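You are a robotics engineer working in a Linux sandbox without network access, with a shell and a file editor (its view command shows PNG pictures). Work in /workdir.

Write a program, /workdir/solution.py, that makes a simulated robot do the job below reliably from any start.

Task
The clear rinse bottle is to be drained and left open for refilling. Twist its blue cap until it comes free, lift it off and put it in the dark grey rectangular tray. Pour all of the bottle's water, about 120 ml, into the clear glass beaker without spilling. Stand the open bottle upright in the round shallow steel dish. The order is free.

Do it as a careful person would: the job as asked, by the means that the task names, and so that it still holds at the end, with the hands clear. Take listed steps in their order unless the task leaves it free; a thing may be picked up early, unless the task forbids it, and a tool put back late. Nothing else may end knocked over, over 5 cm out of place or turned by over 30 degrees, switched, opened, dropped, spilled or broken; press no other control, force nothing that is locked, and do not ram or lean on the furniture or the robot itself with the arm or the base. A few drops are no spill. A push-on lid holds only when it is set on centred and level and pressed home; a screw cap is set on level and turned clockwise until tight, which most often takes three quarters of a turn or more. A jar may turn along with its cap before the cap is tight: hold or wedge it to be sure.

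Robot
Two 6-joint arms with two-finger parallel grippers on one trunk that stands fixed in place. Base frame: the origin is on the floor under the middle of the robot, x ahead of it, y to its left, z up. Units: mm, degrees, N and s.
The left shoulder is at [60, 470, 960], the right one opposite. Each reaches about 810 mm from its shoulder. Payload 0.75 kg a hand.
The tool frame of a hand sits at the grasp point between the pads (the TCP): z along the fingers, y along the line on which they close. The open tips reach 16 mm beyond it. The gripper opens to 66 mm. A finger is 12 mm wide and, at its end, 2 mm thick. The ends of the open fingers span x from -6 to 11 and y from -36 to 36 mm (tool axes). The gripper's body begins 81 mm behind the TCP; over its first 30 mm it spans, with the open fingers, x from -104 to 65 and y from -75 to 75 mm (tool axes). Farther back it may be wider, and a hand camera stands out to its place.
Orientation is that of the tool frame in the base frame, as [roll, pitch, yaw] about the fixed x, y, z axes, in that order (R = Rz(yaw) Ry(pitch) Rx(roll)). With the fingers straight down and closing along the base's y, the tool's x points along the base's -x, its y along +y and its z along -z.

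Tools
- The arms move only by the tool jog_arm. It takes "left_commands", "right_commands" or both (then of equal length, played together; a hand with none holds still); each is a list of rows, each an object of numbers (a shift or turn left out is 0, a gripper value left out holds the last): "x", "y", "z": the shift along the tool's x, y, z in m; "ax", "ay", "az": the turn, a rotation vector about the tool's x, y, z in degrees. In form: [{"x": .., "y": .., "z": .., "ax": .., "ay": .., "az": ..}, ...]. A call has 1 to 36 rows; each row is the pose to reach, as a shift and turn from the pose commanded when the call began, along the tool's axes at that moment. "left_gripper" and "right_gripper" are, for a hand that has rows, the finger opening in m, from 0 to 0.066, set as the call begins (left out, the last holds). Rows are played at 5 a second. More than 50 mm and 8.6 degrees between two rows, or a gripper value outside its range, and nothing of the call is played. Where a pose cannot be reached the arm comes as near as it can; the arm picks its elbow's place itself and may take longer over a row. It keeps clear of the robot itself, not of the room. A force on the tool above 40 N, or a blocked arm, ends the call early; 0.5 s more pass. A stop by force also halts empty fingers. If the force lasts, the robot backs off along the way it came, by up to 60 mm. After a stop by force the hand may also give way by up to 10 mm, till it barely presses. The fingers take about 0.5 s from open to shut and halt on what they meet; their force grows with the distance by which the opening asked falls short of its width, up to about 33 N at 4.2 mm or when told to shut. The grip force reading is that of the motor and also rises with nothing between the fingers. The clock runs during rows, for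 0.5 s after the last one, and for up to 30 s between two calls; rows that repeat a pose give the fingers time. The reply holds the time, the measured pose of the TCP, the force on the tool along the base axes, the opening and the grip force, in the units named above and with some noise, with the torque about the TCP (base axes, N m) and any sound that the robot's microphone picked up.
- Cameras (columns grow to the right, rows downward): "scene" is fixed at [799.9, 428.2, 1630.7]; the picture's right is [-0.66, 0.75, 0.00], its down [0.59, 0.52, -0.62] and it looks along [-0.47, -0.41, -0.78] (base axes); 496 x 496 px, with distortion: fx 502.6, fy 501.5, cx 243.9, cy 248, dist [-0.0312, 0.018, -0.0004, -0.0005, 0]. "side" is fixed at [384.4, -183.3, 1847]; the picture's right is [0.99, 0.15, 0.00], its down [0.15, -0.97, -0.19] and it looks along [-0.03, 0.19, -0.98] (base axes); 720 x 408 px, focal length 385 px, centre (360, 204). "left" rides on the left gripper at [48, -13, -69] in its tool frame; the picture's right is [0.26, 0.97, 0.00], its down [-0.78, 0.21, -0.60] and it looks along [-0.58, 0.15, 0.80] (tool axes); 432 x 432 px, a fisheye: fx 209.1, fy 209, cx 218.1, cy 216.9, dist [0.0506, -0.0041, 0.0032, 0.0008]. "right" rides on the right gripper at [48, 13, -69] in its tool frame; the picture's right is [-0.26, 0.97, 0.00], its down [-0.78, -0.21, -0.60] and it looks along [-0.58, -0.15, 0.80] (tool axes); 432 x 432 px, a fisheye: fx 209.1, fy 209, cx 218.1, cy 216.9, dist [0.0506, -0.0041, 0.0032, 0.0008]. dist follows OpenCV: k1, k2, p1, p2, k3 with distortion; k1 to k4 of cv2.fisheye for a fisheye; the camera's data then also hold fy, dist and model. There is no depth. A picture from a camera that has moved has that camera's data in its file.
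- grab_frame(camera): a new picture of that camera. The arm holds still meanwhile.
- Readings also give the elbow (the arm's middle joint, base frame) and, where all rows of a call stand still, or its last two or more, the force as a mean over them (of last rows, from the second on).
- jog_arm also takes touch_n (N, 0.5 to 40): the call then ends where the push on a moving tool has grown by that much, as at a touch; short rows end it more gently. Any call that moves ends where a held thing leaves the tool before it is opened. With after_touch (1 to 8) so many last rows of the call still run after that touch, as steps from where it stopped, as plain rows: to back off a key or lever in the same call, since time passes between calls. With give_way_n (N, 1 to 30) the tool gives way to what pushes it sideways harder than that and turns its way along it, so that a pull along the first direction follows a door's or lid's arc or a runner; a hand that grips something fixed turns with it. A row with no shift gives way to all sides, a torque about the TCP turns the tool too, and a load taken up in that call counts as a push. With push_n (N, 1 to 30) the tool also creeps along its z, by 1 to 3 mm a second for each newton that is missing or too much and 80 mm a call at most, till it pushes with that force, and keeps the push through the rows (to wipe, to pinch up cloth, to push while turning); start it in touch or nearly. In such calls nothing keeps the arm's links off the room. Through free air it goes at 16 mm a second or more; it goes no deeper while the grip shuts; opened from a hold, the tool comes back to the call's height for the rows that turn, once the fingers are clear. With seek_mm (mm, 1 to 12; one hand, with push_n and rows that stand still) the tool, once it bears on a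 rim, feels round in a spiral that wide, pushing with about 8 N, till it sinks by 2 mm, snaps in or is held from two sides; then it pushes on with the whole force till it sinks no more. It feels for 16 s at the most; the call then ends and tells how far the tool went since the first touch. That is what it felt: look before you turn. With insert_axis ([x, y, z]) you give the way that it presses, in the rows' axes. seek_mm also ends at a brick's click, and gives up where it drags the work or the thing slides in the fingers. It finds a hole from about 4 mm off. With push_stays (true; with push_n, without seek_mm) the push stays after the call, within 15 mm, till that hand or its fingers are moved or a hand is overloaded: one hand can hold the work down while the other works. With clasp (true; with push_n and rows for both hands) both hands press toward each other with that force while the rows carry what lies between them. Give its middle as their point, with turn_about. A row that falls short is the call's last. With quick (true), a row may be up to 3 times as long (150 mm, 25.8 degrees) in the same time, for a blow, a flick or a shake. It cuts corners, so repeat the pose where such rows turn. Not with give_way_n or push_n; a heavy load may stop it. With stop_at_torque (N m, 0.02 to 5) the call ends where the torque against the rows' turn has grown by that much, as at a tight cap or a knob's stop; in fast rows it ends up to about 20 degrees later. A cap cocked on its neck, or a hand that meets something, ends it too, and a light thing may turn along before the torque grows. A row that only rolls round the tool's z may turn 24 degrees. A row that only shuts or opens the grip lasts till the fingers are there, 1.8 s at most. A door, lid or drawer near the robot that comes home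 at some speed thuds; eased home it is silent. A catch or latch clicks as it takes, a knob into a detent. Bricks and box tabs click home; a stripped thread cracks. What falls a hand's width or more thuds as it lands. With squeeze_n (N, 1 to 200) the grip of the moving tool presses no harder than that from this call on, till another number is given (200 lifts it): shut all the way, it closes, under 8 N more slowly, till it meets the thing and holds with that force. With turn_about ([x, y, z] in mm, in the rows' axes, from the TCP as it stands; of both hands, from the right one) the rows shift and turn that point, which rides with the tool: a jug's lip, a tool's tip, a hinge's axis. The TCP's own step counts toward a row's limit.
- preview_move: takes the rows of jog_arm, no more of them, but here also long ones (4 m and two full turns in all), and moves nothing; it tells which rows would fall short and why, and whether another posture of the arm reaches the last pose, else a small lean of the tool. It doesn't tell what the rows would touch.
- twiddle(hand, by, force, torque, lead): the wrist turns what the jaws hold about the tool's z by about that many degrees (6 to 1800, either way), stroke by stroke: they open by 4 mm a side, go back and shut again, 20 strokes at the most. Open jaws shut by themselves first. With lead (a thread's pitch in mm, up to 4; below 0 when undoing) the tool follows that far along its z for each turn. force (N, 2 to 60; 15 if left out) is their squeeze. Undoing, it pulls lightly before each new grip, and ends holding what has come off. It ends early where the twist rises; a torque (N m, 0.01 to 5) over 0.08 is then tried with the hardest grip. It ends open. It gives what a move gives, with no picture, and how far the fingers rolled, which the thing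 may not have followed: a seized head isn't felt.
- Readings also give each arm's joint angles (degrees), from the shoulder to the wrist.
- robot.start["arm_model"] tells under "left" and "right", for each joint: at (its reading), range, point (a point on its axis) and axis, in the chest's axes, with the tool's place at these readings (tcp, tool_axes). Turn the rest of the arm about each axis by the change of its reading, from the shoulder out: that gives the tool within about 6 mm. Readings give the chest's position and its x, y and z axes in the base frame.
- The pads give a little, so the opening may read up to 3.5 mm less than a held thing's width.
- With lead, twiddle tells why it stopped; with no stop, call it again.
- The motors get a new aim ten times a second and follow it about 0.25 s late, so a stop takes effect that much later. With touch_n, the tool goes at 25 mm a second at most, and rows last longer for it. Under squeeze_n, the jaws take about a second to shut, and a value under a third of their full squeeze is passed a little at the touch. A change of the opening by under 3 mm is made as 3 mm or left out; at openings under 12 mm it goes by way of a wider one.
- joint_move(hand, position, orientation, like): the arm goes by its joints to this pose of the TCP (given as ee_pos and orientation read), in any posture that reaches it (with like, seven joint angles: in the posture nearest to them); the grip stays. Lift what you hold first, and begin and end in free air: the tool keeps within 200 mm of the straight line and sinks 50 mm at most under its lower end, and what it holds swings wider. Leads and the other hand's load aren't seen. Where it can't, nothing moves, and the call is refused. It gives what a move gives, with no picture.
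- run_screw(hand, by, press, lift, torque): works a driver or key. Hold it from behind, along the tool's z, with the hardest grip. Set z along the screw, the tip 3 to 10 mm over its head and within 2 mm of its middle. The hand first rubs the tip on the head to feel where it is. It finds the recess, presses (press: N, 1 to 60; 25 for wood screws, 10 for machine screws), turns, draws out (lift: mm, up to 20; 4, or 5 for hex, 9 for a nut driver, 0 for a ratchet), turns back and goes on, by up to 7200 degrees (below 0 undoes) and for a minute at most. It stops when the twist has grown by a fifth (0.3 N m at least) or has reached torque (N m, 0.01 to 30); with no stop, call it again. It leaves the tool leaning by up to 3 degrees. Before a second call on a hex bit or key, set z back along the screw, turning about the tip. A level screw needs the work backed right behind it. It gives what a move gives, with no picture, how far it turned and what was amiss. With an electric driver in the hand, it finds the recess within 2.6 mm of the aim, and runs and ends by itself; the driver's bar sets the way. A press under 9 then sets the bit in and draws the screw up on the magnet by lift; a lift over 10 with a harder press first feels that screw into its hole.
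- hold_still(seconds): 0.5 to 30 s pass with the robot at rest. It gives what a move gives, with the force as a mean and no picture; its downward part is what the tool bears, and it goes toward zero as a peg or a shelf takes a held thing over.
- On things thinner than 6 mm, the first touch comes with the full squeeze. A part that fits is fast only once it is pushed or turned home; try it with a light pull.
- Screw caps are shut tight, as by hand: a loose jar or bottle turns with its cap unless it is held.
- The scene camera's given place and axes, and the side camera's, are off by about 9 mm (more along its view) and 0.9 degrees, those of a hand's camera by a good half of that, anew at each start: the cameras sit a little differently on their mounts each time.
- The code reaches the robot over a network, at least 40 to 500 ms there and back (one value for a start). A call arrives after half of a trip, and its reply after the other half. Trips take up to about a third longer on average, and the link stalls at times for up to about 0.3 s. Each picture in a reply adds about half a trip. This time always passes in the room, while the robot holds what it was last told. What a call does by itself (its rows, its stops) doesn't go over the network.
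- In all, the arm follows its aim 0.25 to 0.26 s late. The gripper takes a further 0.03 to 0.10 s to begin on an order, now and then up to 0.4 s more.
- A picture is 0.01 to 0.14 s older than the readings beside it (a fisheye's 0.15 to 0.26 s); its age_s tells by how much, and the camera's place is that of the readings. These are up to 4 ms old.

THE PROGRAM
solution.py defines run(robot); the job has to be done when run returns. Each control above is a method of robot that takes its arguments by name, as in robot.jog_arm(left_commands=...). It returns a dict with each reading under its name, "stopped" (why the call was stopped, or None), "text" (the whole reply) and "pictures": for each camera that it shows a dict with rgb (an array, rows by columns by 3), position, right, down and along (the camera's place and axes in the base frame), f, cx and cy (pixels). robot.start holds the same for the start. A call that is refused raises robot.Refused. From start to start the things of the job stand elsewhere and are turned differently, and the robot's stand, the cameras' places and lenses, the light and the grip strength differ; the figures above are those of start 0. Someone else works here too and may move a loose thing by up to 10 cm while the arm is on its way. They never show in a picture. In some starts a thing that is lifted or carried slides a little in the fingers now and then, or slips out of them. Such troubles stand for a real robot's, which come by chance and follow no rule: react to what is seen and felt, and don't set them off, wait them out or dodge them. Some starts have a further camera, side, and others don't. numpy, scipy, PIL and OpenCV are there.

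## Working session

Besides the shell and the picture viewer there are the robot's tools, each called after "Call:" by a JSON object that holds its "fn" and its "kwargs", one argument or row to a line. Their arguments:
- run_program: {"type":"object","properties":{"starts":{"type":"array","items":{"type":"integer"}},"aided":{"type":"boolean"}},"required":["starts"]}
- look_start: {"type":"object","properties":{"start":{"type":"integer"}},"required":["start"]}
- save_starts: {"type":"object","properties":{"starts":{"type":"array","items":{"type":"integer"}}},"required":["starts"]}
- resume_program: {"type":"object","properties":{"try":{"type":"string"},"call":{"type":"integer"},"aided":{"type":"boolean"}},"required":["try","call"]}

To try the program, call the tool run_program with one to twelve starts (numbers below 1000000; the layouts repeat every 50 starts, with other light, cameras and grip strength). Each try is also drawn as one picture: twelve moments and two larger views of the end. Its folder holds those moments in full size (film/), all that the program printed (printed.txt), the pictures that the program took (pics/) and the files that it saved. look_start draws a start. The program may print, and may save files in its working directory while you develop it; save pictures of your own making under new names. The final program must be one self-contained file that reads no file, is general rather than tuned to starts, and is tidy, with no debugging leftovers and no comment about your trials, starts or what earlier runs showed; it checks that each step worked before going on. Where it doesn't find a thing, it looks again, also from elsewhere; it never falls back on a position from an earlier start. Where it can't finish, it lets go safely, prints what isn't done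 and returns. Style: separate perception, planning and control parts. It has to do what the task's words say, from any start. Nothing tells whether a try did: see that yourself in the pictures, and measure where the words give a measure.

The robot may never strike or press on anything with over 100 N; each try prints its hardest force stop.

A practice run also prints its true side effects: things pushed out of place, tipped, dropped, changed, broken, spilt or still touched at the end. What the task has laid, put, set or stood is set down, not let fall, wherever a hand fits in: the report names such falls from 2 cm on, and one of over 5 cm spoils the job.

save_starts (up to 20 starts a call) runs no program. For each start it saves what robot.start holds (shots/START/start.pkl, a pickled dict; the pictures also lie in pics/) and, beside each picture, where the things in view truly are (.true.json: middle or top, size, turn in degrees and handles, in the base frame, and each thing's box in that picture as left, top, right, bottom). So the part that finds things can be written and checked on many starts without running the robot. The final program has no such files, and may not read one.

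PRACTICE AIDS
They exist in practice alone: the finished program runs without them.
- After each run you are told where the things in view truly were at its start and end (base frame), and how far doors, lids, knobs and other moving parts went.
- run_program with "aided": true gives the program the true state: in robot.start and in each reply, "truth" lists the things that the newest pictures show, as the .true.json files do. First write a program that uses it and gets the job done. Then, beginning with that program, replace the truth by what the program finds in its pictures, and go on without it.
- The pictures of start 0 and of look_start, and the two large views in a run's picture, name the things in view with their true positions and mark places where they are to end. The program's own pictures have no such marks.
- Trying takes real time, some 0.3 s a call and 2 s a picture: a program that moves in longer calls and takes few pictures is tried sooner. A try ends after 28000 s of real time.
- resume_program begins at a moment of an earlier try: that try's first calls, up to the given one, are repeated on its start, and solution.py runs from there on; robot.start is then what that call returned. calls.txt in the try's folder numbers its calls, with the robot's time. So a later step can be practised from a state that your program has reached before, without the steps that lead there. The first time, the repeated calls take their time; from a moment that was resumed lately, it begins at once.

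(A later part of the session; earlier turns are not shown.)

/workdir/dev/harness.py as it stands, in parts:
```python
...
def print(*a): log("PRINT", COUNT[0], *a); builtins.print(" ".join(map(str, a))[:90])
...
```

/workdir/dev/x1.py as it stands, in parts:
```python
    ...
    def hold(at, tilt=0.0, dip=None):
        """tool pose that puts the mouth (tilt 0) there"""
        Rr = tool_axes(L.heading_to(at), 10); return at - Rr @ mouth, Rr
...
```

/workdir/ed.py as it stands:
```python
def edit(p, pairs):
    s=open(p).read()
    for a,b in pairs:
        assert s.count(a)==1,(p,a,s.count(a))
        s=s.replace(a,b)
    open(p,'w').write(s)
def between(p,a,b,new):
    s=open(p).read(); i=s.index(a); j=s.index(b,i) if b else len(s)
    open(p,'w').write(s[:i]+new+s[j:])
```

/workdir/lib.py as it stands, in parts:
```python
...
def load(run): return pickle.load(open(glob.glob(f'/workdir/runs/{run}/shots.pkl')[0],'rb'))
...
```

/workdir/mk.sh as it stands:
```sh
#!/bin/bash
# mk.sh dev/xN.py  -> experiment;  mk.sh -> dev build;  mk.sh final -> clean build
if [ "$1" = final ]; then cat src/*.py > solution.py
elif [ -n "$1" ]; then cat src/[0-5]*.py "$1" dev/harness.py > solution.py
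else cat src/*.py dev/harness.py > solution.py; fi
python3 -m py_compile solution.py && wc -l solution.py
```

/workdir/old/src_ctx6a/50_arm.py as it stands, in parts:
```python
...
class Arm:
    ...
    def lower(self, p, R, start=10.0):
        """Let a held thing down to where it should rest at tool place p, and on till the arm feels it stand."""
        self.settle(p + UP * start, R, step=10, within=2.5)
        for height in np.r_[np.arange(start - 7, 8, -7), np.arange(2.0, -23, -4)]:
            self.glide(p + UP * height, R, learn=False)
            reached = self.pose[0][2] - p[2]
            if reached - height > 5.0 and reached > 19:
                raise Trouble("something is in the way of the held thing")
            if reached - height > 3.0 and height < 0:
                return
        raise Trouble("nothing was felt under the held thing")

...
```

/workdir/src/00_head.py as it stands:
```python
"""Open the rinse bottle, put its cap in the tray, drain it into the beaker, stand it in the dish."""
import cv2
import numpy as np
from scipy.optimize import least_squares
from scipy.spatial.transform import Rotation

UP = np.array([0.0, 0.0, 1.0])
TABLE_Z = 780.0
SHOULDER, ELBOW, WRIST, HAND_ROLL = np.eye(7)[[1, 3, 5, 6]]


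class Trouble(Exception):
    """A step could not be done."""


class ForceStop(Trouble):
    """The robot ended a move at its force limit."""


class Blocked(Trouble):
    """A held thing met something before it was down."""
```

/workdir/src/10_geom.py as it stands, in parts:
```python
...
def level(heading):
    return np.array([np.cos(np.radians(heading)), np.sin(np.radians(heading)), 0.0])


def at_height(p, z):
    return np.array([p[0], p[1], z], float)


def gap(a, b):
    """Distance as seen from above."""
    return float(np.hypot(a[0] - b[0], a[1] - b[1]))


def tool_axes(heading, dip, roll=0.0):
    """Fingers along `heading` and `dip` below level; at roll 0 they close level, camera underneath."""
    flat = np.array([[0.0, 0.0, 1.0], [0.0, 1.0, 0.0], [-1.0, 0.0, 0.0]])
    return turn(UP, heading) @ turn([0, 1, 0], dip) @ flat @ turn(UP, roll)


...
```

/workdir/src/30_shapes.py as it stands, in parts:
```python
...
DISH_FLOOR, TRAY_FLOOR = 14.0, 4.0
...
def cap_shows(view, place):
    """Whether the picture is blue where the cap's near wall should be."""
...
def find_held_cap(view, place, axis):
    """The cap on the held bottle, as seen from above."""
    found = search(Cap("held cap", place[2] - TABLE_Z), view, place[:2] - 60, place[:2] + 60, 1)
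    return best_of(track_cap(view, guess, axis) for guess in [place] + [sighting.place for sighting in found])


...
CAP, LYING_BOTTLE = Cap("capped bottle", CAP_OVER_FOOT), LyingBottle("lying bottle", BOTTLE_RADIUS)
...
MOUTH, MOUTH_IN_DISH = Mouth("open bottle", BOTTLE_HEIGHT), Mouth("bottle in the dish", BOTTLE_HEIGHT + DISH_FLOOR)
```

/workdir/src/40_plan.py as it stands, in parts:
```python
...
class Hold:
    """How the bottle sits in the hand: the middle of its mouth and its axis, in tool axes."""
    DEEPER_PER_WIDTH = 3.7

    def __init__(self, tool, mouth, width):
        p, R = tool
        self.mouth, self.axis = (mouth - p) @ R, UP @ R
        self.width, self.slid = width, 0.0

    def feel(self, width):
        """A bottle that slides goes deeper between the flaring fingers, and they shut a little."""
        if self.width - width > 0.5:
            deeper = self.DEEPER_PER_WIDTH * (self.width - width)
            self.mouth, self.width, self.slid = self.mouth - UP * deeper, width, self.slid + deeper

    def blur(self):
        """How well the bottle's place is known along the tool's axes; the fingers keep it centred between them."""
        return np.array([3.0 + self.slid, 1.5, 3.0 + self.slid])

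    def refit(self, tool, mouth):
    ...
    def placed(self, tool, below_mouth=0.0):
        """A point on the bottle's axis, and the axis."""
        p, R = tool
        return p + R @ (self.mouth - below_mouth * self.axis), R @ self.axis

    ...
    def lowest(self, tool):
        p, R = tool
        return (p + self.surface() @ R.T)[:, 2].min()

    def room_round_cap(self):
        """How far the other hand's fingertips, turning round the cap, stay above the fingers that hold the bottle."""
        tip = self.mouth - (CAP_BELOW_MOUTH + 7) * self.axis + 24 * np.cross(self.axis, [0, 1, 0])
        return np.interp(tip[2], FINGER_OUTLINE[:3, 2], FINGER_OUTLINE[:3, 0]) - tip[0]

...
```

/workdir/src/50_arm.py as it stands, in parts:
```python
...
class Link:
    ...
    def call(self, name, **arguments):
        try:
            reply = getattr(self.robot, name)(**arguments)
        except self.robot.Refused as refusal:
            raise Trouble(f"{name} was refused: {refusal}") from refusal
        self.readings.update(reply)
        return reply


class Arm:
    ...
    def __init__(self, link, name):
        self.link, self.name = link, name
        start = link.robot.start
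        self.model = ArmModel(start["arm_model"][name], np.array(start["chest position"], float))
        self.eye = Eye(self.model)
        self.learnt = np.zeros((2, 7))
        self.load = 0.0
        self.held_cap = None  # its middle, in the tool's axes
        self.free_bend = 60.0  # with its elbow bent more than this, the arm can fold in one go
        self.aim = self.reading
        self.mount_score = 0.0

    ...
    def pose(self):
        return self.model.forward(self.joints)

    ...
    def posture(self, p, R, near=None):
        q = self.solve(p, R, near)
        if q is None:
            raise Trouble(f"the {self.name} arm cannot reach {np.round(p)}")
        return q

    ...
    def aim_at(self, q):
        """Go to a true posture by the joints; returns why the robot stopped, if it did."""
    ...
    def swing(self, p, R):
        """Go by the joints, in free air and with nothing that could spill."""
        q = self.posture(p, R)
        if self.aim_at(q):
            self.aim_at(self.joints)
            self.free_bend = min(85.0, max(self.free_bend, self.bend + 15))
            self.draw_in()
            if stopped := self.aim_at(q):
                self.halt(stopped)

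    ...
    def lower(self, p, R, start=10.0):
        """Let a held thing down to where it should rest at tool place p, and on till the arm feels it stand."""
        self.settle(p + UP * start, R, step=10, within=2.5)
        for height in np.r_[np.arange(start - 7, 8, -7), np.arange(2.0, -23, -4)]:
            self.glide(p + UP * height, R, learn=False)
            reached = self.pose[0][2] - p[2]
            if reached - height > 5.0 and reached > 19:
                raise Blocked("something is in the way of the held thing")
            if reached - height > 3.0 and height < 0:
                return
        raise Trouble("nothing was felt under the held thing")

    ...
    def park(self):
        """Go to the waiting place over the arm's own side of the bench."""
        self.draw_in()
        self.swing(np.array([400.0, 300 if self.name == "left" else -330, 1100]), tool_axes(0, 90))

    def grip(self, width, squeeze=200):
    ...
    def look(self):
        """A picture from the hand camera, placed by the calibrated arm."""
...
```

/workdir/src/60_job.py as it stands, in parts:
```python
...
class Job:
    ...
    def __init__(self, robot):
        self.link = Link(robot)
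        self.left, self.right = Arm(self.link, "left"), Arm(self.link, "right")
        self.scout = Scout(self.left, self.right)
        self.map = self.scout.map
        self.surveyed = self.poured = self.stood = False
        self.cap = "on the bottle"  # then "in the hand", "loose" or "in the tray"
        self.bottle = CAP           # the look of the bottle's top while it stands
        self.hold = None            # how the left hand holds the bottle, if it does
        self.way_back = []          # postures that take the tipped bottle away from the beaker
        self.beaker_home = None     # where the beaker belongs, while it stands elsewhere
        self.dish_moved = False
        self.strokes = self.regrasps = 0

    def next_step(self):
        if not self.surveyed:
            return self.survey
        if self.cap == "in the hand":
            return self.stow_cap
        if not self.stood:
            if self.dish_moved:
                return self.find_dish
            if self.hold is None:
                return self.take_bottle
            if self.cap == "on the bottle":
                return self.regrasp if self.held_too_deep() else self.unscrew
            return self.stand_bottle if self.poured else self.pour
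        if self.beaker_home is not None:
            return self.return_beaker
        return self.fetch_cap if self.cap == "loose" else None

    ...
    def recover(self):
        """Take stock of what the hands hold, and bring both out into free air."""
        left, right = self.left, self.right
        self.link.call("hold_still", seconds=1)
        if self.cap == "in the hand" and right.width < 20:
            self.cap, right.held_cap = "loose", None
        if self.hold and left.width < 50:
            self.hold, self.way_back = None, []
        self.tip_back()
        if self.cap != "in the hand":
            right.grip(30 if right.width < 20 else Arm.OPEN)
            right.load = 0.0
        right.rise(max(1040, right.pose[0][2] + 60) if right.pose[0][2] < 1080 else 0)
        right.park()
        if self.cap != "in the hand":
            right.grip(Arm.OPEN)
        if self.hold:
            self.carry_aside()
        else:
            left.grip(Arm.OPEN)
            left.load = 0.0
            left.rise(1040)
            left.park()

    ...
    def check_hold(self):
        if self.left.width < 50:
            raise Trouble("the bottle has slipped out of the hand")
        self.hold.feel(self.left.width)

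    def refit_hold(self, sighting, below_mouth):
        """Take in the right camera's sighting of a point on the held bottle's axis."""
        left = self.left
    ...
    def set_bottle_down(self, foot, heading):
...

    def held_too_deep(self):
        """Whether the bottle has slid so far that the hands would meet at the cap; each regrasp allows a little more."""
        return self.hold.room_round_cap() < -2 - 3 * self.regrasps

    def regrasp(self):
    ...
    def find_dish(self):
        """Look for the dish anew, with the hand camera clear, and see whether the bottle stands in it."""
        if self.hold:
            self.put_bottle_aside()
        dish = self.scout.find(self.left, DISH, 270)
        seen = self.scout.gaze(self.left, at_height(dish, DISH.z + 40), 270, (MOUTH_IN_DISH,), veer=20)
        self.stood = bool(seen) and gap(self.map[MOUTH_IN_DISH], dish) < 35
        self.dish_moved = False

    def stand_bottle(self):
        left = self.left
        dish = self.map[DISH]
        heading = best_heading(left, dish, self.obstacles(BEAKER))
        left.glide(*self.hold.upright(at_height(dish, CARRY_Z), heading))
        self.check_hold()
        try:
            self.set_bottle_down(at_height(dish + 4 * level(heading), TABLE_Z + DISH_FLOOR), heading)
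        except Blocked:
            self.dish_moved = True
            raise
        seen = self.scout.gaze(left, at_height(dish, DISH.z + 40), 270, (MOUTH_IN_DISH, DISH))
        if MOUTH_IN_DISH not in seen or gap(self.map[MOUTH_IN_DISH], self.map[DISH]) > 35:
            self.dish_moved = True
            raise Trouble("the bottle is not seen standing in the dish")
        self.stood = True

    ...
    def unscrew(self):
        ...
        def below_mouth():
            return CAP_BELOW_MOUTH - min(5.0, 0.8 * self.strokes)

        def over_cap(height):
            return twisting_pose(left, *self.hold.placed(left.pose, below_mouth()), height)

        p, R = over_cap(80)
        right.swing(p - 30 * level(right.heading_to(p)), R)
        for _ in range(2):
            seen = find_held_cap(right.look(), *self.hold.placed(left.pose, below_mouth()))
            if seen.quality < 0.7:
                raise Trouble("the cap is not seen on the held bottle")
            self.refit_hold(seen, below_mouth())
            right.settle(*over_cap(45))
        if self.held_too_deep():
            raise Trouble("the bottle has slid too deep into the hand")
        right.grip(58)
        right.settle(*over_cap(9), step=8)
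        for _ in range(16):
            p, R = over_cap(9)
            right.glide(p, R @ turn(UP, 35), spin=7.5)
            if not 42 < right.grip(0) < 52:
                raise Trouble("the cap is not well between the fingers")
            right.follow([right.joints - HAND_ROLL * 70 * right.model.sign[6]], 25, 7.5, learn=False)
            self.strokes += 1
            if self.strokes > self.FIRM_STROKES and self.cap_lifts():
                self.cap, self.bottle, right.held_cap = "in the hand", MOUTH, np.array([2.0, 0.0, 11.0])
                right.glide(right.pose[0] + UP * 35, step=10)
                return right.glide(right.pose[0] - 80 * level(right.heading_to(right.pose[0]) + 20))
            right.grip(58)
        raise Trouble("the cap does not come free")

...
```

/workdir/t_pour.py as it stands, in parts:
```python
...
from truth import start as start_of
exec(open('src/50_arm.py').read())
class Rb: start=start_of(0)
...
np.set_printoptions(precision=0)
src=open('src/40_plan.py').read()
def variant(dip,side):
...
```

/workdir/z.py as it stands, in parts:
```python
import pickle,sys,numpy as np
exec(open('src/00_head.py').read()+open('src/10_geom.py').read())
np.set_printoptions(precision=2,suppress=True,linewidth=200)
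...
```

```bash
cd /workdir && python3 - <<'E'
import pickle,glob,numpy as np
for run,rng in (('031_start21',list(range(32,41))+list(range(56,64))),):
    d=pickle.load(open(f'runs/{run}/shots.pkl','rb'))
    for c in d['calls']:
        if c['n'] in rng: t=c['truth']['lab bottle']; print(c['n'],c['name'],t['centre'],t['tilt'],c['read']['left_ee_pos'],c['read']['left_width'],c['read']['left_finger_force'])
E
awk '/^# 143 /{f=1} f' runs/031_start95/log.txt | grep -v "  miss\|^# .*jog_arm" | sed 's/  */ /g' | cut -c1-170 | head -30
```

```text
32 jog_arm [431.0, 61.0, 848.0] 0 [447.9, 52.4, 861.2] 62.6 33.2
33 jog_arm [431.0, 61.0, 848.0] 1 [448.6, 50.1, 902.2] 38.5 32.4
34 joint_move [431.0, 61.0, 849.0] 1 [448.7, 50.1, 902.6] 38.5 32.7
35 hold_still [431.0, 60.0, 849.0] 1 [448.9, 49.9, 903.2] 38.5 32.5
36 jog_arm [431.0, 60.0, 849.0] 1 [448.9, 49.8, 903.5] 38.5 32.4
37 joint_move [431.0, 60.0, 849.0] 1 [449.0, 49.7, 903.7] 38.5 32.4
38 jog_arm [431.0, 60.0, 850.0] 1 [449.1, 49.7, 904.0] 38.5 32.6
39 jog_arm [423.0, 51.0, 848.0] 0 [449.4, 49.9, 904.4] 65.5 0.0
40 jog_arm [423.0, 51.0, 848.0] 0 [448.3, 47.8, 1043.4] 65.5 0.1
56 jog_arm [423.0, 51.0, 848.0] 0 [439.6, 41.0, 862.0] 61.9 33.1
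57 jog_arm [421.0, 50.0, 932.0] 1 [438.0, 38.4, 986.5] 38.5 33.0
58 hold_still [421.0, 50.0, 932.0] 1 [438.0, 38.6, 986.5] 38.5 33.0
59 jog_arm [421.0, 50.0, 932.0] 1 [438.0, 38.7, 986.4] 38.5 33.2
60 joint_move [421.0, 50.0, 932.0] 1 [438.0, 38.8, 986.4] 38.5 32.7
61 jog_arm [421.0, 50.0, 932.0] 1 [438.0, 38.9, 986.4] 38.5 33.3
62 jog_arm [388.0, 7.0, 848.0] 0 [439.1, 39.8, 986.9] 65.5 0.0
63 jog_arm [388.0, 7.0, 848.0] 0 [437.9, 38.2, 1042.3] 65.5 0.0
# 143 grab_frame left 
 TRUTH 145 lab bottle table [325. 224. 862.] -> table [318. 219. 865.] tilt 6 w 65.9 65.6
 TRUTH 145 steel parts dish table [324. 234. 801.] -> table [321. 233. 805.] tilt 6 w 65.9 65.6
 TRUTH 146 lab bottle table [318. 219. 865.] -> left [ 0.1 -1. -22.9] tilt 5 w 60.8 65.6
 TRUTH 147 steel parts dish table [321. 233. 805.] -> table [323. 236. 801.] tilt 0 w 60.8 65.6
STEP stand_bottle 147 342.9
 TRUTH 148 lab bottle left [ 0.1 -1. -22.9] -> left [ -0.5 4.3 -24.7] tilt 5 w 60.8 65.6
 TRUTH 163 lab bottle left [ -0.5 4.3 -24.7] -> table [325. 231. 862.] tilt 0 w 65.9 65.6
# 166 joint_move 393.9 l n0 p[326.1 229.7 1061.1] q[44.8 -1.7 0.0 92.1 -4.9 87.5 -0.3] F[-9.6 11.0 -8.3] w65.9 g0.0 
# 167 grab_frame left 
 seen 167 bottle in the dish [318.3 229.9 930.1] q1.00 shown1.00 sur 0.0 inf NEW -> [318.3 229.9 930. ] err [-6.7 -1.1]
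 seen 167 dish [312. 233.6 824.7] q0.75 shown1.00 sur 0.4 1.1 -> [315.5 231.6 822. ] err [-5.5 -3.4]
PRINT 167 Done: the cap is in the tray, the water in the beaker and the open bottle in the dish.
END 167 cap-tray [ 1. -1. 5.] bottle-dish [ 4. -4. 61.] tilt 0
```

```bash
cd /workdir && python3 - <<'E'
from ed import *
edit('src/00_head.py',[('''class Blocked(Trouble):
    """A held thing met something before it was down."""
''','''class Refusal(Trouble):
    """The robot would not begin a move."""
''')])
edit('src/50_arm.py',[('raise Trouble(f"{name} was refused','raise Refusal(f"{name} was refused'),
('raise Blocked("something','raise Trouble("something'),
('''        q = self.posture(p, R)
        if self.aim_at(q):
            self.aim_at(self.joints)''','''        q = self.posture(p, R)
        try:
            stopped = self.aim_at(q)
        except Refusal:
            stopped = self.aim_at(self.posture(*self.waiting_pose)) or self.aim_at(q)
        if stopped:
            self.aim_at(self.joints)'''),
('''        self.swing(np.array([400.0, 300 if self.name == "left" else -330, 1100]), tool_axes(0, 90))
''','''        self.swing(*self.waiting_pose)
'''),
('''        self.learnt = np.zeros((2, 7))
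''','''        self.waiting_pose = np.array([400.0, 300 if name == "left" else -330, 1100]), tool_axes(0, 90)
        self.learnt = np.zeros((2, 7))
''')])
edit('src/40_plan.py',[('''    DEEPER_PER_WIDTH = 3.7
''','''    DEEPER_PER_WIDTH, DOWN_TO_NECK = 3.7, 49.0
'''),
('''        self.width, self.slid = width, 0.0

    def feel(self, width):
        """A bottle that slides goes deeper between the flaring fingers, and they shut a little."""
        if self.width - width > 0.5:
''','''        self.width, self.slid = width, 0.0

    @property
    def by_neck(self):
        return self.width < 50

    def feel(self, width):
        """A bottle that slides goes deeper between the flaring fingers, which shut a little, or sinks till they catch its neck."""
        if width < 50 and not self.by_neck:
            self.mouth, self.width = self.mouth - self.DOWN_TO_NECK * self.axis, width
        elif self.width - width > 0.5 and not self.by_neck:
''')])
edit('src/60_job.py',[
('''        self.bottle = CAP           # the look of the bottle's top while it stands
''',''),
('''        self.dish_moved = False
        self.strokes = self.regrasps = 0

''','''        self.dish_in_doubt = False
        self.strokes = self.regrasps = 0

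    @property
    def bottle(self):
        """The look of the standing bottle's top."""
        return CAP if self.cap == "on the bottle" else MOUTH

'''),
('''            if self.dish_moved:
                return self.find_dish
            if self.hold is None:
                return self.take_bottle
            if self.cap == "on the bottle":
                return self.regrasp if self.held_too_deep() else self.unscrew
''','''            if self.dish_in_doubt:
                return self.find_dish
            if self.hold is None:
                return self.take_bottle
            if self.badly_held():
                return self.regrasp
            if self.cap == "on the bottle":
                return self.unscrew
'''),
('''            self.cap, right.held_cap = "loose", None
        if self.hold and left.width < 50:
            self.hold, self.way_back = None, []
''','''            over_bottle = self.hold and not self.poured and gap(right.pose[0], left.pose[0]) < 90
            self.cap, right.held_cap = "on the bottle" if over_bottle else "loose", None
        if self.hold:
            self.hold.feel(left.width)
            if left.width < 25 or self.hold.by_neck and self.hold.lowest(left.pose) < TABLE_Z + 15:
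                self.hold, self.way_back = None, []
'''),
('''        if self.left.width < 50:
            raise Trouble("the bottle has slipped out of the hand")
        self.hold.feel(self.left.width)
''','''        self.hold.feel(self.left.width)
        if self.hold.by_neck:
            raise Trouble("the bottle has slipped")
'''),
('''    def held_too_deep(self):
        """Whether the bottle has slid so far that the hands would meet at the cap; each regrasp allows a little more."""
        return self.hold.room_round_cap() < -2 - 3 * self.regrasps
''','''    def badly_held(self):
        """Whether the bottle hangs by its neck, or has slid so far that the hands would meet at the cap."""
        return self.hold.by_neck or self.cap == "on the bottle" and self.hold.room_round_cap() < -2 - 3 * self.regrasps
'''),
('''        if self.held_too_deep():''','''        if self.badly_held():'''),
('''        self.stood = bool(seen) and gap(self.map[MOUTH_IN_DISH], dish) < 35
        self.dish_moved = False
''','''        self.stood = bool(seen) and gap(self.map[MOUTH_IN_DISH], dish) < 35
        self.dish_in_doubt = False
'''),
('''        try:
            self.set_bottle_down(at_height(dish + 4 * level(heading), TABLE_Z + DISH_FLOOR), heading)
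        except Blocked:
            self.dish_moved = True
            raise
''','''        self.dish_in_doubt = True
        self.set_bottle_down(at_height(dish + 4 * level(heading), TABLE_Z + DISH_FLOOR), heading)
'''),
('''            self.dish_moved = True
            raise Trouble("the bottle is not seen standing in the dish")
''','''            raise Trouble("the bottle is not seen standing in the dish")
'''),
('''            seen = find_held_cap(right.look(), *self.hold.placed(left.pose, below_mouth()))
            if seen.quality < 0.7:
                raise''','''            view, (place, axis) = right.look(), self.hold.placed(left.pose, below_mouth())
            seen = find_held_cap(view, place, axis)
            if seen.quality < 0.7:
                if self.strokes > self.FIRM_STROKES and not cap_shows(view, place):
                    self.cap = "loose"
                raise'''),
('''self.cap, self.bottle, right.held_cap = "in the hand", MOUTH, np.array([2.0, 0.0, 11.0])''','''self.cap, right.held_cap = "in the hand", np.array([2.0, 0.0, 11.0])'''),
])
E
./mk.sh; grep -n "Blocked\|dish_moved" src/*.py; for r in 022_start11 030_start85 031_start21; do grep -B3 "TRUTH.* table .*-> table.* w " runs/$r/log.txt | grep -m1 -B3 "TRUTH.*table .*-> table" | sed 's/  */ /g; s/q\[[^]]*\]//' | cut -c1-130; grep "STEP" runs/$r/log.txt | head -6 | tr '\n' ' '; echo; done
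```

```text
1834 solution.py
 seen 91 beaker [ 389.2 -179.5 875.5] q0.93 shown0.88 sur 0.2 1.3 -> [ 388.4 -178.8 874.2] err [-6.6 -9.8]
# 92 jog_arm 195.4 r n3 p[416.8 -190.6 951.2]  F[0.6 -0.3 -1.8] w31.7 g0.1 
# 93 jog_arm 197.4 r n7 p[416.4 -190.1 902.0]  F[5.0 5.4 0.8] w31.7 g0.1 
 TRUTH 93 lab beaker table [ 395. -169. 827.] -> table [417. -78. 827.] tilt 0 w 61.4 31.7
STEP survey 0 0.0 STEP take_bottle 18 24.2 STEP unscrew 32 51.1 STEP stow_cap 70 148.1 STEP pour 85 181.1 STEP move_beaker 87 189.2 
# 29 grab_frame left 
 seen 29 capped bottle [428.6 70.6 909.2] q0.86 shown0.73 sur 0.3 0.8 -> [429.3 70.3 909.7] err [-1.7 -3.7]
# 30 jog_arm 51.8 l n9 p[445.6 58.6 912.4]  F[-0.9 -0.1 -2.0] w66.0 g0.0 
 TRUTH 30 lab beaker table [406. -45. 827.] -> table [466. -64. 827.] tilt 0 w 66.0 66.0
STEP survey 0 0.0 STEP take_bottle 18 29.6 STEP unscrew 34 62.9 STEP stow_cap 71 167.4 STEP pour 89 210.5 STEP recover 93 223.6 
 TRUTH 32 lab bottle table [431. 61. 848.] -> left [ 12.8 0.4 -14.5] tilt 0 w 62.6 66.1
# 33 jog_arm 55.3 l n18 p[448.6 50.1 902.2]  F[-3.5 2.0 -0.5] w38.5 g32.4 NOTE ['stopped in row 5 (left hand): the held thing left
 TRUTH 33 lab bottle left [ 12.8 0.4 -14.5] -> left [52.9 0. -8.8] tilt 1 w 38.5 66.1
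 TRUTH 33 lab beaker table [448. -75. 827.] -> table [ 491. -136. 827.] tilt 0 w 38.5 66.1
STEP survey 0 0.0 STEP take_bottle 18 27.5 STEP recover 34 56.4 STEP take_bottle 41 71.8 STEP recover 57 106.4 STEP take_bottle 64 120.2 
```

```bash
cd /workdir && wc -l src/*.py && cat mk.sh && cat src/00_head.py src/10_geom.py src/20_view.py
```

```text
   21 src/00_head.py
  122 src/10_geom.py
  136 src/20_view.py
  275 src/30_shapes.py
  182 src/35_map.py
  198 src/40_plan.py
  268 src/50_arm.py
   58 src/55_scout.py
  478 src/60_job.py
 1738 total
#!/bin/bash
# mk.sh dev/xN.py  -> experiment;  mk.sh -> dev build;  mk.sh final -> clean build
if [ "$1" = final ]; then cat src/*.py > solution.py
elif [ -n "$1" ]; then cat src/[0-5]*.py "$1" dev/harness.py > solution.py
else cat src/*.py dev/harness.py > solution.py; fi
python3 -m py_compile solution.py && wc -l solution.py
"""Open the rinse bottle, put its cap in the tray, drain it into the beaker, stand it in the dish."""
import cv2
import numpy as np
from scipy.optimize import least_squares
from scipy.spatial.transform import Rotation

UP = np.array([0.0, 0.0, 1.0])
TABLE_Z = 780.0
SHOULDER, ELBOW, WRIST, HAND_ROLL = np.eye(7)[[1, 3, 5, 6]]


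class Trouble(Exception):
    """A step could not be done."""


class ForceStop(Trouble):
    """The robot ended a move at its force limit."""


class Refusal(Trouble):
    """The robot would not begin a move."""


# --------------------------------------------------------------------------- geometry

def unit(v):
    v = np.asarray(v, float)
    return v / np.linalg.norm(v)


def wrap(degrees):
    return (degrees + 180.0) % 360.0 - 180.0


def from_rotvec(degrees):
    return cv2.Rodrigues(np.radians(np.asarray(degrees, float)))[0]


def to_rotvec(R):
    return Rotation.from_matrix(R).as_rotvec(degrees=True)


def turn(axis, degrees):
    return from_rotvec(unit(axis) * degrees)


def angle_between(a, b):
    return np.degrees(np.arccos(np.clip(unit(a) @ unit(b), -1.0, 1.0)))


def swing_onto(a, b):
    """The smallest turn that takes direction a to direction b."""
    axis = np.cross(a, b)
    return turn(axis, angle_between(a, b)) if np.linalg.norm(axis) > 1e-9 else np.eye(3)


def bearing(v):
    return np.degrees(np.arctan2(v[1], v[0]))


def level(heading):
    return np.array([np.cos(np.radians(heading)), np.sin(np.radians(heading)), 0.0])


def at_height(p, z):
    return np.array([p[0], p[1], z], float)


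def gap(a, b):
    """Distance as seen from above."""
    return float(np.hypot(a[0] - b[0], a[1] - b[1]))


def tool_axes(heading, dip, roll=0.0):
    """Fingers along `heading` and `dip` below level; at roll 0 they close level, camera underneath."""
    flat = np.array([[0.0, 0.0, 1.0], [0.0, 1.0, 0.0], [-1.0, 0.0, 0.0]])
    return turn(UP, heading) @ turn([0, 1, 0], dip) @ flat @ turn(UP, roll)


def frame(first, second):
    """Axes of which the first lies along `first` and the second as near to `second` as it can."""
    third = unit(np.cross(first, second))
    return np.c_[unit(first), np.cross(third, unit(first)), third]


class ArmModel:
    """Kinematics of one arm in the base frame; joint angles as the robot reads them."""

    def __init__(self, model, chest):
        self.range = np.array(model["range"], float)
        points = np.array(model["point"] + [model["tcp"]], float) + chest
        axes = np.array(model["axis"], float)
        for i, angle in enumerate(model["at"]):
            if np.linalg.norm(axes[i]) > 0.5:
                back = turn(axes[i], -angle)
                points[i + 1:] = (points[i + 1:] - points[i]) @ back.T + points[i]
                axes[i + 1:] = axes[i + 1:] @ back.T
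        self.shoulder = points[1]
        self.upper = points[3] - points[1]
        self.fore = np.linalg.norm(points[5] - points[3])
        self.hand = np.linalg.norm(points[7] - points[5])
        self.sign = np.sign(axes[:, 2])
        self.crank = angle_between(self.upper, UP)

    def chain(self, q):
        """Joint axes, points on them, TCP and tool axes."""
        y, z = np.array([0.0, 1.0, 0.0]), UP
        R, p = np.eye(3), self.shoulder
        axes, points = np.zeros((7, 3)), np.zeros((7, 3))
        for j, axis, link in ((0, z * self.sign[0], 0 * z), (1, y, self.upper), (3, y, z * self.fore),
                              (4, z * self.sign[4], 0 * z), (5, y, z * self.hand), (6, z * self.sign[6], 0 * z)):
            axes[j], points[j] = R @ axis, p
            R = R @ from_rotvec(axis * q[j])
            p = p + R @ link
        return axes, points, p, R

    def forward(self, q):
        return self.chain(q)[2:]

    def torques(self, q):
        """Gravity torque on each joint (N m): of the arm's own links, and of one kilogram in the hand."""
        axes, points, p, R = self.chain(q)

        def weight(place, last):
            return (np.cross(place - points, -UP * 0.00981) * axes).sum(1) * (np.arange(7) <= last)

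        own = weight(points[[1, 3]].mean(0), 1) + weight(points[[3, 5]].mean(0), 3) + 0.9 * weight(p - 125 * R[:, 2], 6)
        return own, weight(p + R @ [30, 0, -20], 6)

    def inverse(self, p, R):
        """The postures (elbow up, either wrist) that give the pose, joint limits aside."""
        w = p - R[:, 2] * self.hand - self.shoulder
        a, b, dist = np.linalg.norm(self.upper), self.fore, np.linalg.norm(w)
        if not abs(a - b) < dist < a + b:
            return []
        bend = np.degrees(np.arccos((dist ** 2 - a ** 2 - b ** 2) / (2 * a * b)))
        lift = np.degrees(np.arccos((dist ** 2 + a ** 2 - b ** 2) / (2 * a * dist)))
        q1, q3 = angle_between(w, UP) - lift - self.crank, bend + self.crank
        W = (turn(UP, bearing(w)) @ turn([0, 1, 0], q1 + q3)).T @ R
        q4, q5, q6 = bearing(W[:, 2]), angle_between(W[:, 2], UP), bearing([-W[2, 0], W[2, 1]])
        s = self.sign
        return [np.array([s[0] * bearing(w), q1, 0, q3, s[4] * wrap(q4 + half), flip * q5, s[6] * wrap(q6 + half)])
                for flip, half in ((1, 0), (-1, 180))]


# --------------------------------------------------------------------------- perception: pictures

FINGER_EDGES = np.array([[[8.1, 1.8, 18.2], [17.6, 22.5, -29.0]],
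                         [[6.7, 0.3, 16.7], [1.8, 0.2, 16.6]],
                         [[-2.3, 0.6, 13.1], [-24.3, 6.6, -47.6]]])
FINGER_OUTLINE = np.array([[-45, 8, -85], [-24.3, 5, -47.6], [-3, -1, 18], [9.5, 0, 20], [19, 22, -27], [22, 40, -40],
                           [20, 90, -70], [-45, 90, -85]], float)


def sample(image, px):
    px = np.asarray(px, np.float32)
    flat = px.reshape(-1, px.shape[-2], 2)
    out = cv2.remap(image, flat[..., 0], flat[..., 1], cv2.INTER_LINEAR, borderMode=cv2.BORDER_CONSTANT)
    return out.reshape(px.shape[:-1] + image.shape[2:])


def normals_of(px):
    """Unit normals of a sampled curve, to the left of its way as seen in the picture."""
    t = np.gradient(px, axis=-2)
    t /= np.maximum(np.linalg.norm(t, axis=-1, keepdims=True), 1e-9)
    return np.stack([t[..., 1], -t[..., 0]], -1)


def response(before, middle, after, kind):
    """How much three values across an edge look like a rise, a fall, any step or a dark line."""
    if kind == "line":
        return 0.75 * np.minimum(before, after) + 0.25 * np.maximum(before, after) - middle
    return {"rise": after - before, "fall": before - after, "step": np.abs(after - before)}[kind]


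def snap(image, px, normal, reach, kind):
    """Shift along each normal to the strongest edge of that kind, and the edge's strength."""
    s = np.arange(-reach - 2.0, reach + 2.01, 0.5)
    v = sample(image, px[:, None] + normal[:, None] * s[:, None])
    wide = 4 if kind == "line" else 2
    s, n = s[4:-4], len(s)
    e = response(v[:, 4 - wide:n - 4 - wide], v[:, 4:-4], v[:, 4 + wide:n - 4 + wide], kind)
    k = np.argmax(e * (1 - 0.3 * (s / reach) ** 2), axis=1).clip(1, len(s) - 2)
    a, b, c = (e[np.arange(len(px)), k + i] for i in (-1, 0, 1))
    return s[k] + 0.5 * np.clip(0.5 * (a - c) / np.minimum(a - 2 * b + c, -1e-6), -1, 1), b


class View:
    """A picture with its camera's lens and pose."""

    def __init__(self, picture):
        self.rgb = picture["rgb"]
        self.origin = np.array(picture["position"], float)
        u, _, vt = np.linalg.svd(np.array([picture["right"], picture["down"], picture["along"]], float).T)
        self.axes = u @ vt
        self.focal = np.array([picture["f"], picture.get("fy", picture["f"])], float)
        self.centre = np.array([picture["cx"], picture["cy"]], float) - 0.5
        self.dist = np.array(picture.get("dist", np.zeros(5)), float)
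        self.fisheye = picture.get("model") == "fisheye"
        colour = cv2.GaussianBlur(self.rgb.astype(np.float32), (0, 0), 0.6)
        self.grey = np.log(colour.mean(2) + 15)
        lit = colour[::3, ::3].reshape(-1, 3)
        lit = lit[(lit.min(1) > 40) & (lit.max(1) < 245)]
        cast = np.median(lit / lit.mean(1, keepdims=True), axis=0) if len(lit) else np.ones(3)  # the room is mostly grey
        colour = np.minimum(colour / cast, 255 / cast.max()).astype(np.float32)
        self.blue = (colour[..., 2] - colour[..., :2].mean(2)) / 100
        self.navy = self.blue - colour.mean(2) / 900  # also high where something blue lies in shadow
        self.valid = np.zeros(self.grey.shape, np.float32)
        self.valid[3:-3, 3:-3] = 1
        if self.fisheye:
            rows, cols = np.indices(self.grey.shape)
            self.valid[np.hypot(cols - self.centre[0], rows - self.centre[1]) > 1.15 * self.focal[0]] = 0

    def pixels(self, c):
        """Pixels of points given in the camera's own axes."""
        k = self.dist
        if self.fisheye:
            r = np.maximum(np.hypot(c[..., 0], c[..., 1]), 1e-9)
            t = np.minimum(np.arctan2(r, c[..., 2]), 1.7)
            t2 = t * t
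            xy = c[..., :2] * (t * (1 + t2 * (k[0] + t2 * (k[1] + t2 * (k[2] + t2 * k[3])))) / r)[..., None]
        else:
            xy = c[..., :2] / np.maximum(c[..., 2:], 1.0)
            x, y = xy[..., 0], xy[..., 1]
            r2 = np.minimum(x * x + y * y, 2.0)
            g = 1 + r2 * (k[0] + r2 * (k[1] + r2 * k[4]))
            xy = np.stack([x * g + 2 * k[2] * x * y + k[3] * (r2 + 2 * x * x),
                           y * g + k[2] * (r2 + 2 * y * y) + 2 * k[3] * x * y], -1)
        return xy * self.focal + self.centre

    def project(self, points):
        return self.pixels((np.asarray(points, float) - self.origin) @ self.axes)

    def sees(self, points):
        return sample(self.valid, self.project(np.atleast_2d(points))) > 0.99

    def plan(self, channel, xs, ys, z):
        """A channel of the picture laid out on a level plane, rows along x."""
        grid = np.stack(np.broadcast_arrays(xs[:, None], ys[None, :], float(z)), -1)
        px = self.project(grid)
        return sample(channel, px), sample(self.valid, px) > 0.99

    def hide(self, outline):
        """Leave out what lies behind a closed outline."""
        ring = np.concatenate([np.linspace(a, b, 8) for a, b in zip(outline, np.roll(outline, -1, 0))])
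        px = np.round(self.project(ring)).astype(np.int32)
        cv2.fillPoly(self.valid, [px], 0)
        cv2.polylines(self.valid, [px], True, 0, 5)

    def hide_fingers(self, p, R, width):
        for side in (-1, 1):
            self.hide(p + ((FINGER_OUTLINE + [0, width / 2, 0]) * [1, side, 1]) @ R.T)


def fit_mount(view, p, R, width):
    """Pose of a hand camera in its tool frame, from the edges of the fingers in its picture."""
    origin, axes = R.T @ (view.origin - p), R.T @ view.axes
    points, normals = [], []
    for side in (-1, 1):
        for (a, b), count, sign in zip(FINGER_EDGES, (16, 4, 16), (1, -1, -1)):
            edge = (np.linspace(a, b, count + 2)[1:-1] + [0, width / 2, 0]) * [1, side, 1]
            points.append(edge)
            normals.append(normals_of(view.pixels((edge - origin) @ axes)) * sign * side)
    points, normals = np.concatenate(points), np.concatenate(normals)
    span = np.arange(-16, 16.1, 1.0)
    shifts = np.stack(np.meshgrid(span, span[4:-4], span), -1).reshape(-1, 1, 3)
    px = view.pixels((points - origin - shifts) @ axes)
    score = np.clip(sample(view.grey, px + 2 * normals) - sample(view.grey, px - 2 * normals), -0.5, 0.8).mean(1)

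    def drawn(v):
        return view.pixels((points - origin - v[:3]) @ from_rotvec(v[3:]) @ axes)

    v = np.r_[shifts[score.argmax(), 0], 0, 0, 0]
    for reach in (4, 2.5):
        shift, strength = snap(view.grey, drawn(v), normals, reach, "rise")
        found, weight = drawn(v) + normals * shift[:, None], np.clip((strength - 0.15) / 0.3, 0, 1) / 0.3
        v = least_squares(lambda v: np.r_[((drawn(v) - found) * normals).sum(1) * weight, v / [6, 6, 6, .3, .3, .3]],
                          v, loss="soft_l1").x
    return origin + v[:3], from_rotvec(v[3:]) @ axes, score.max()
```

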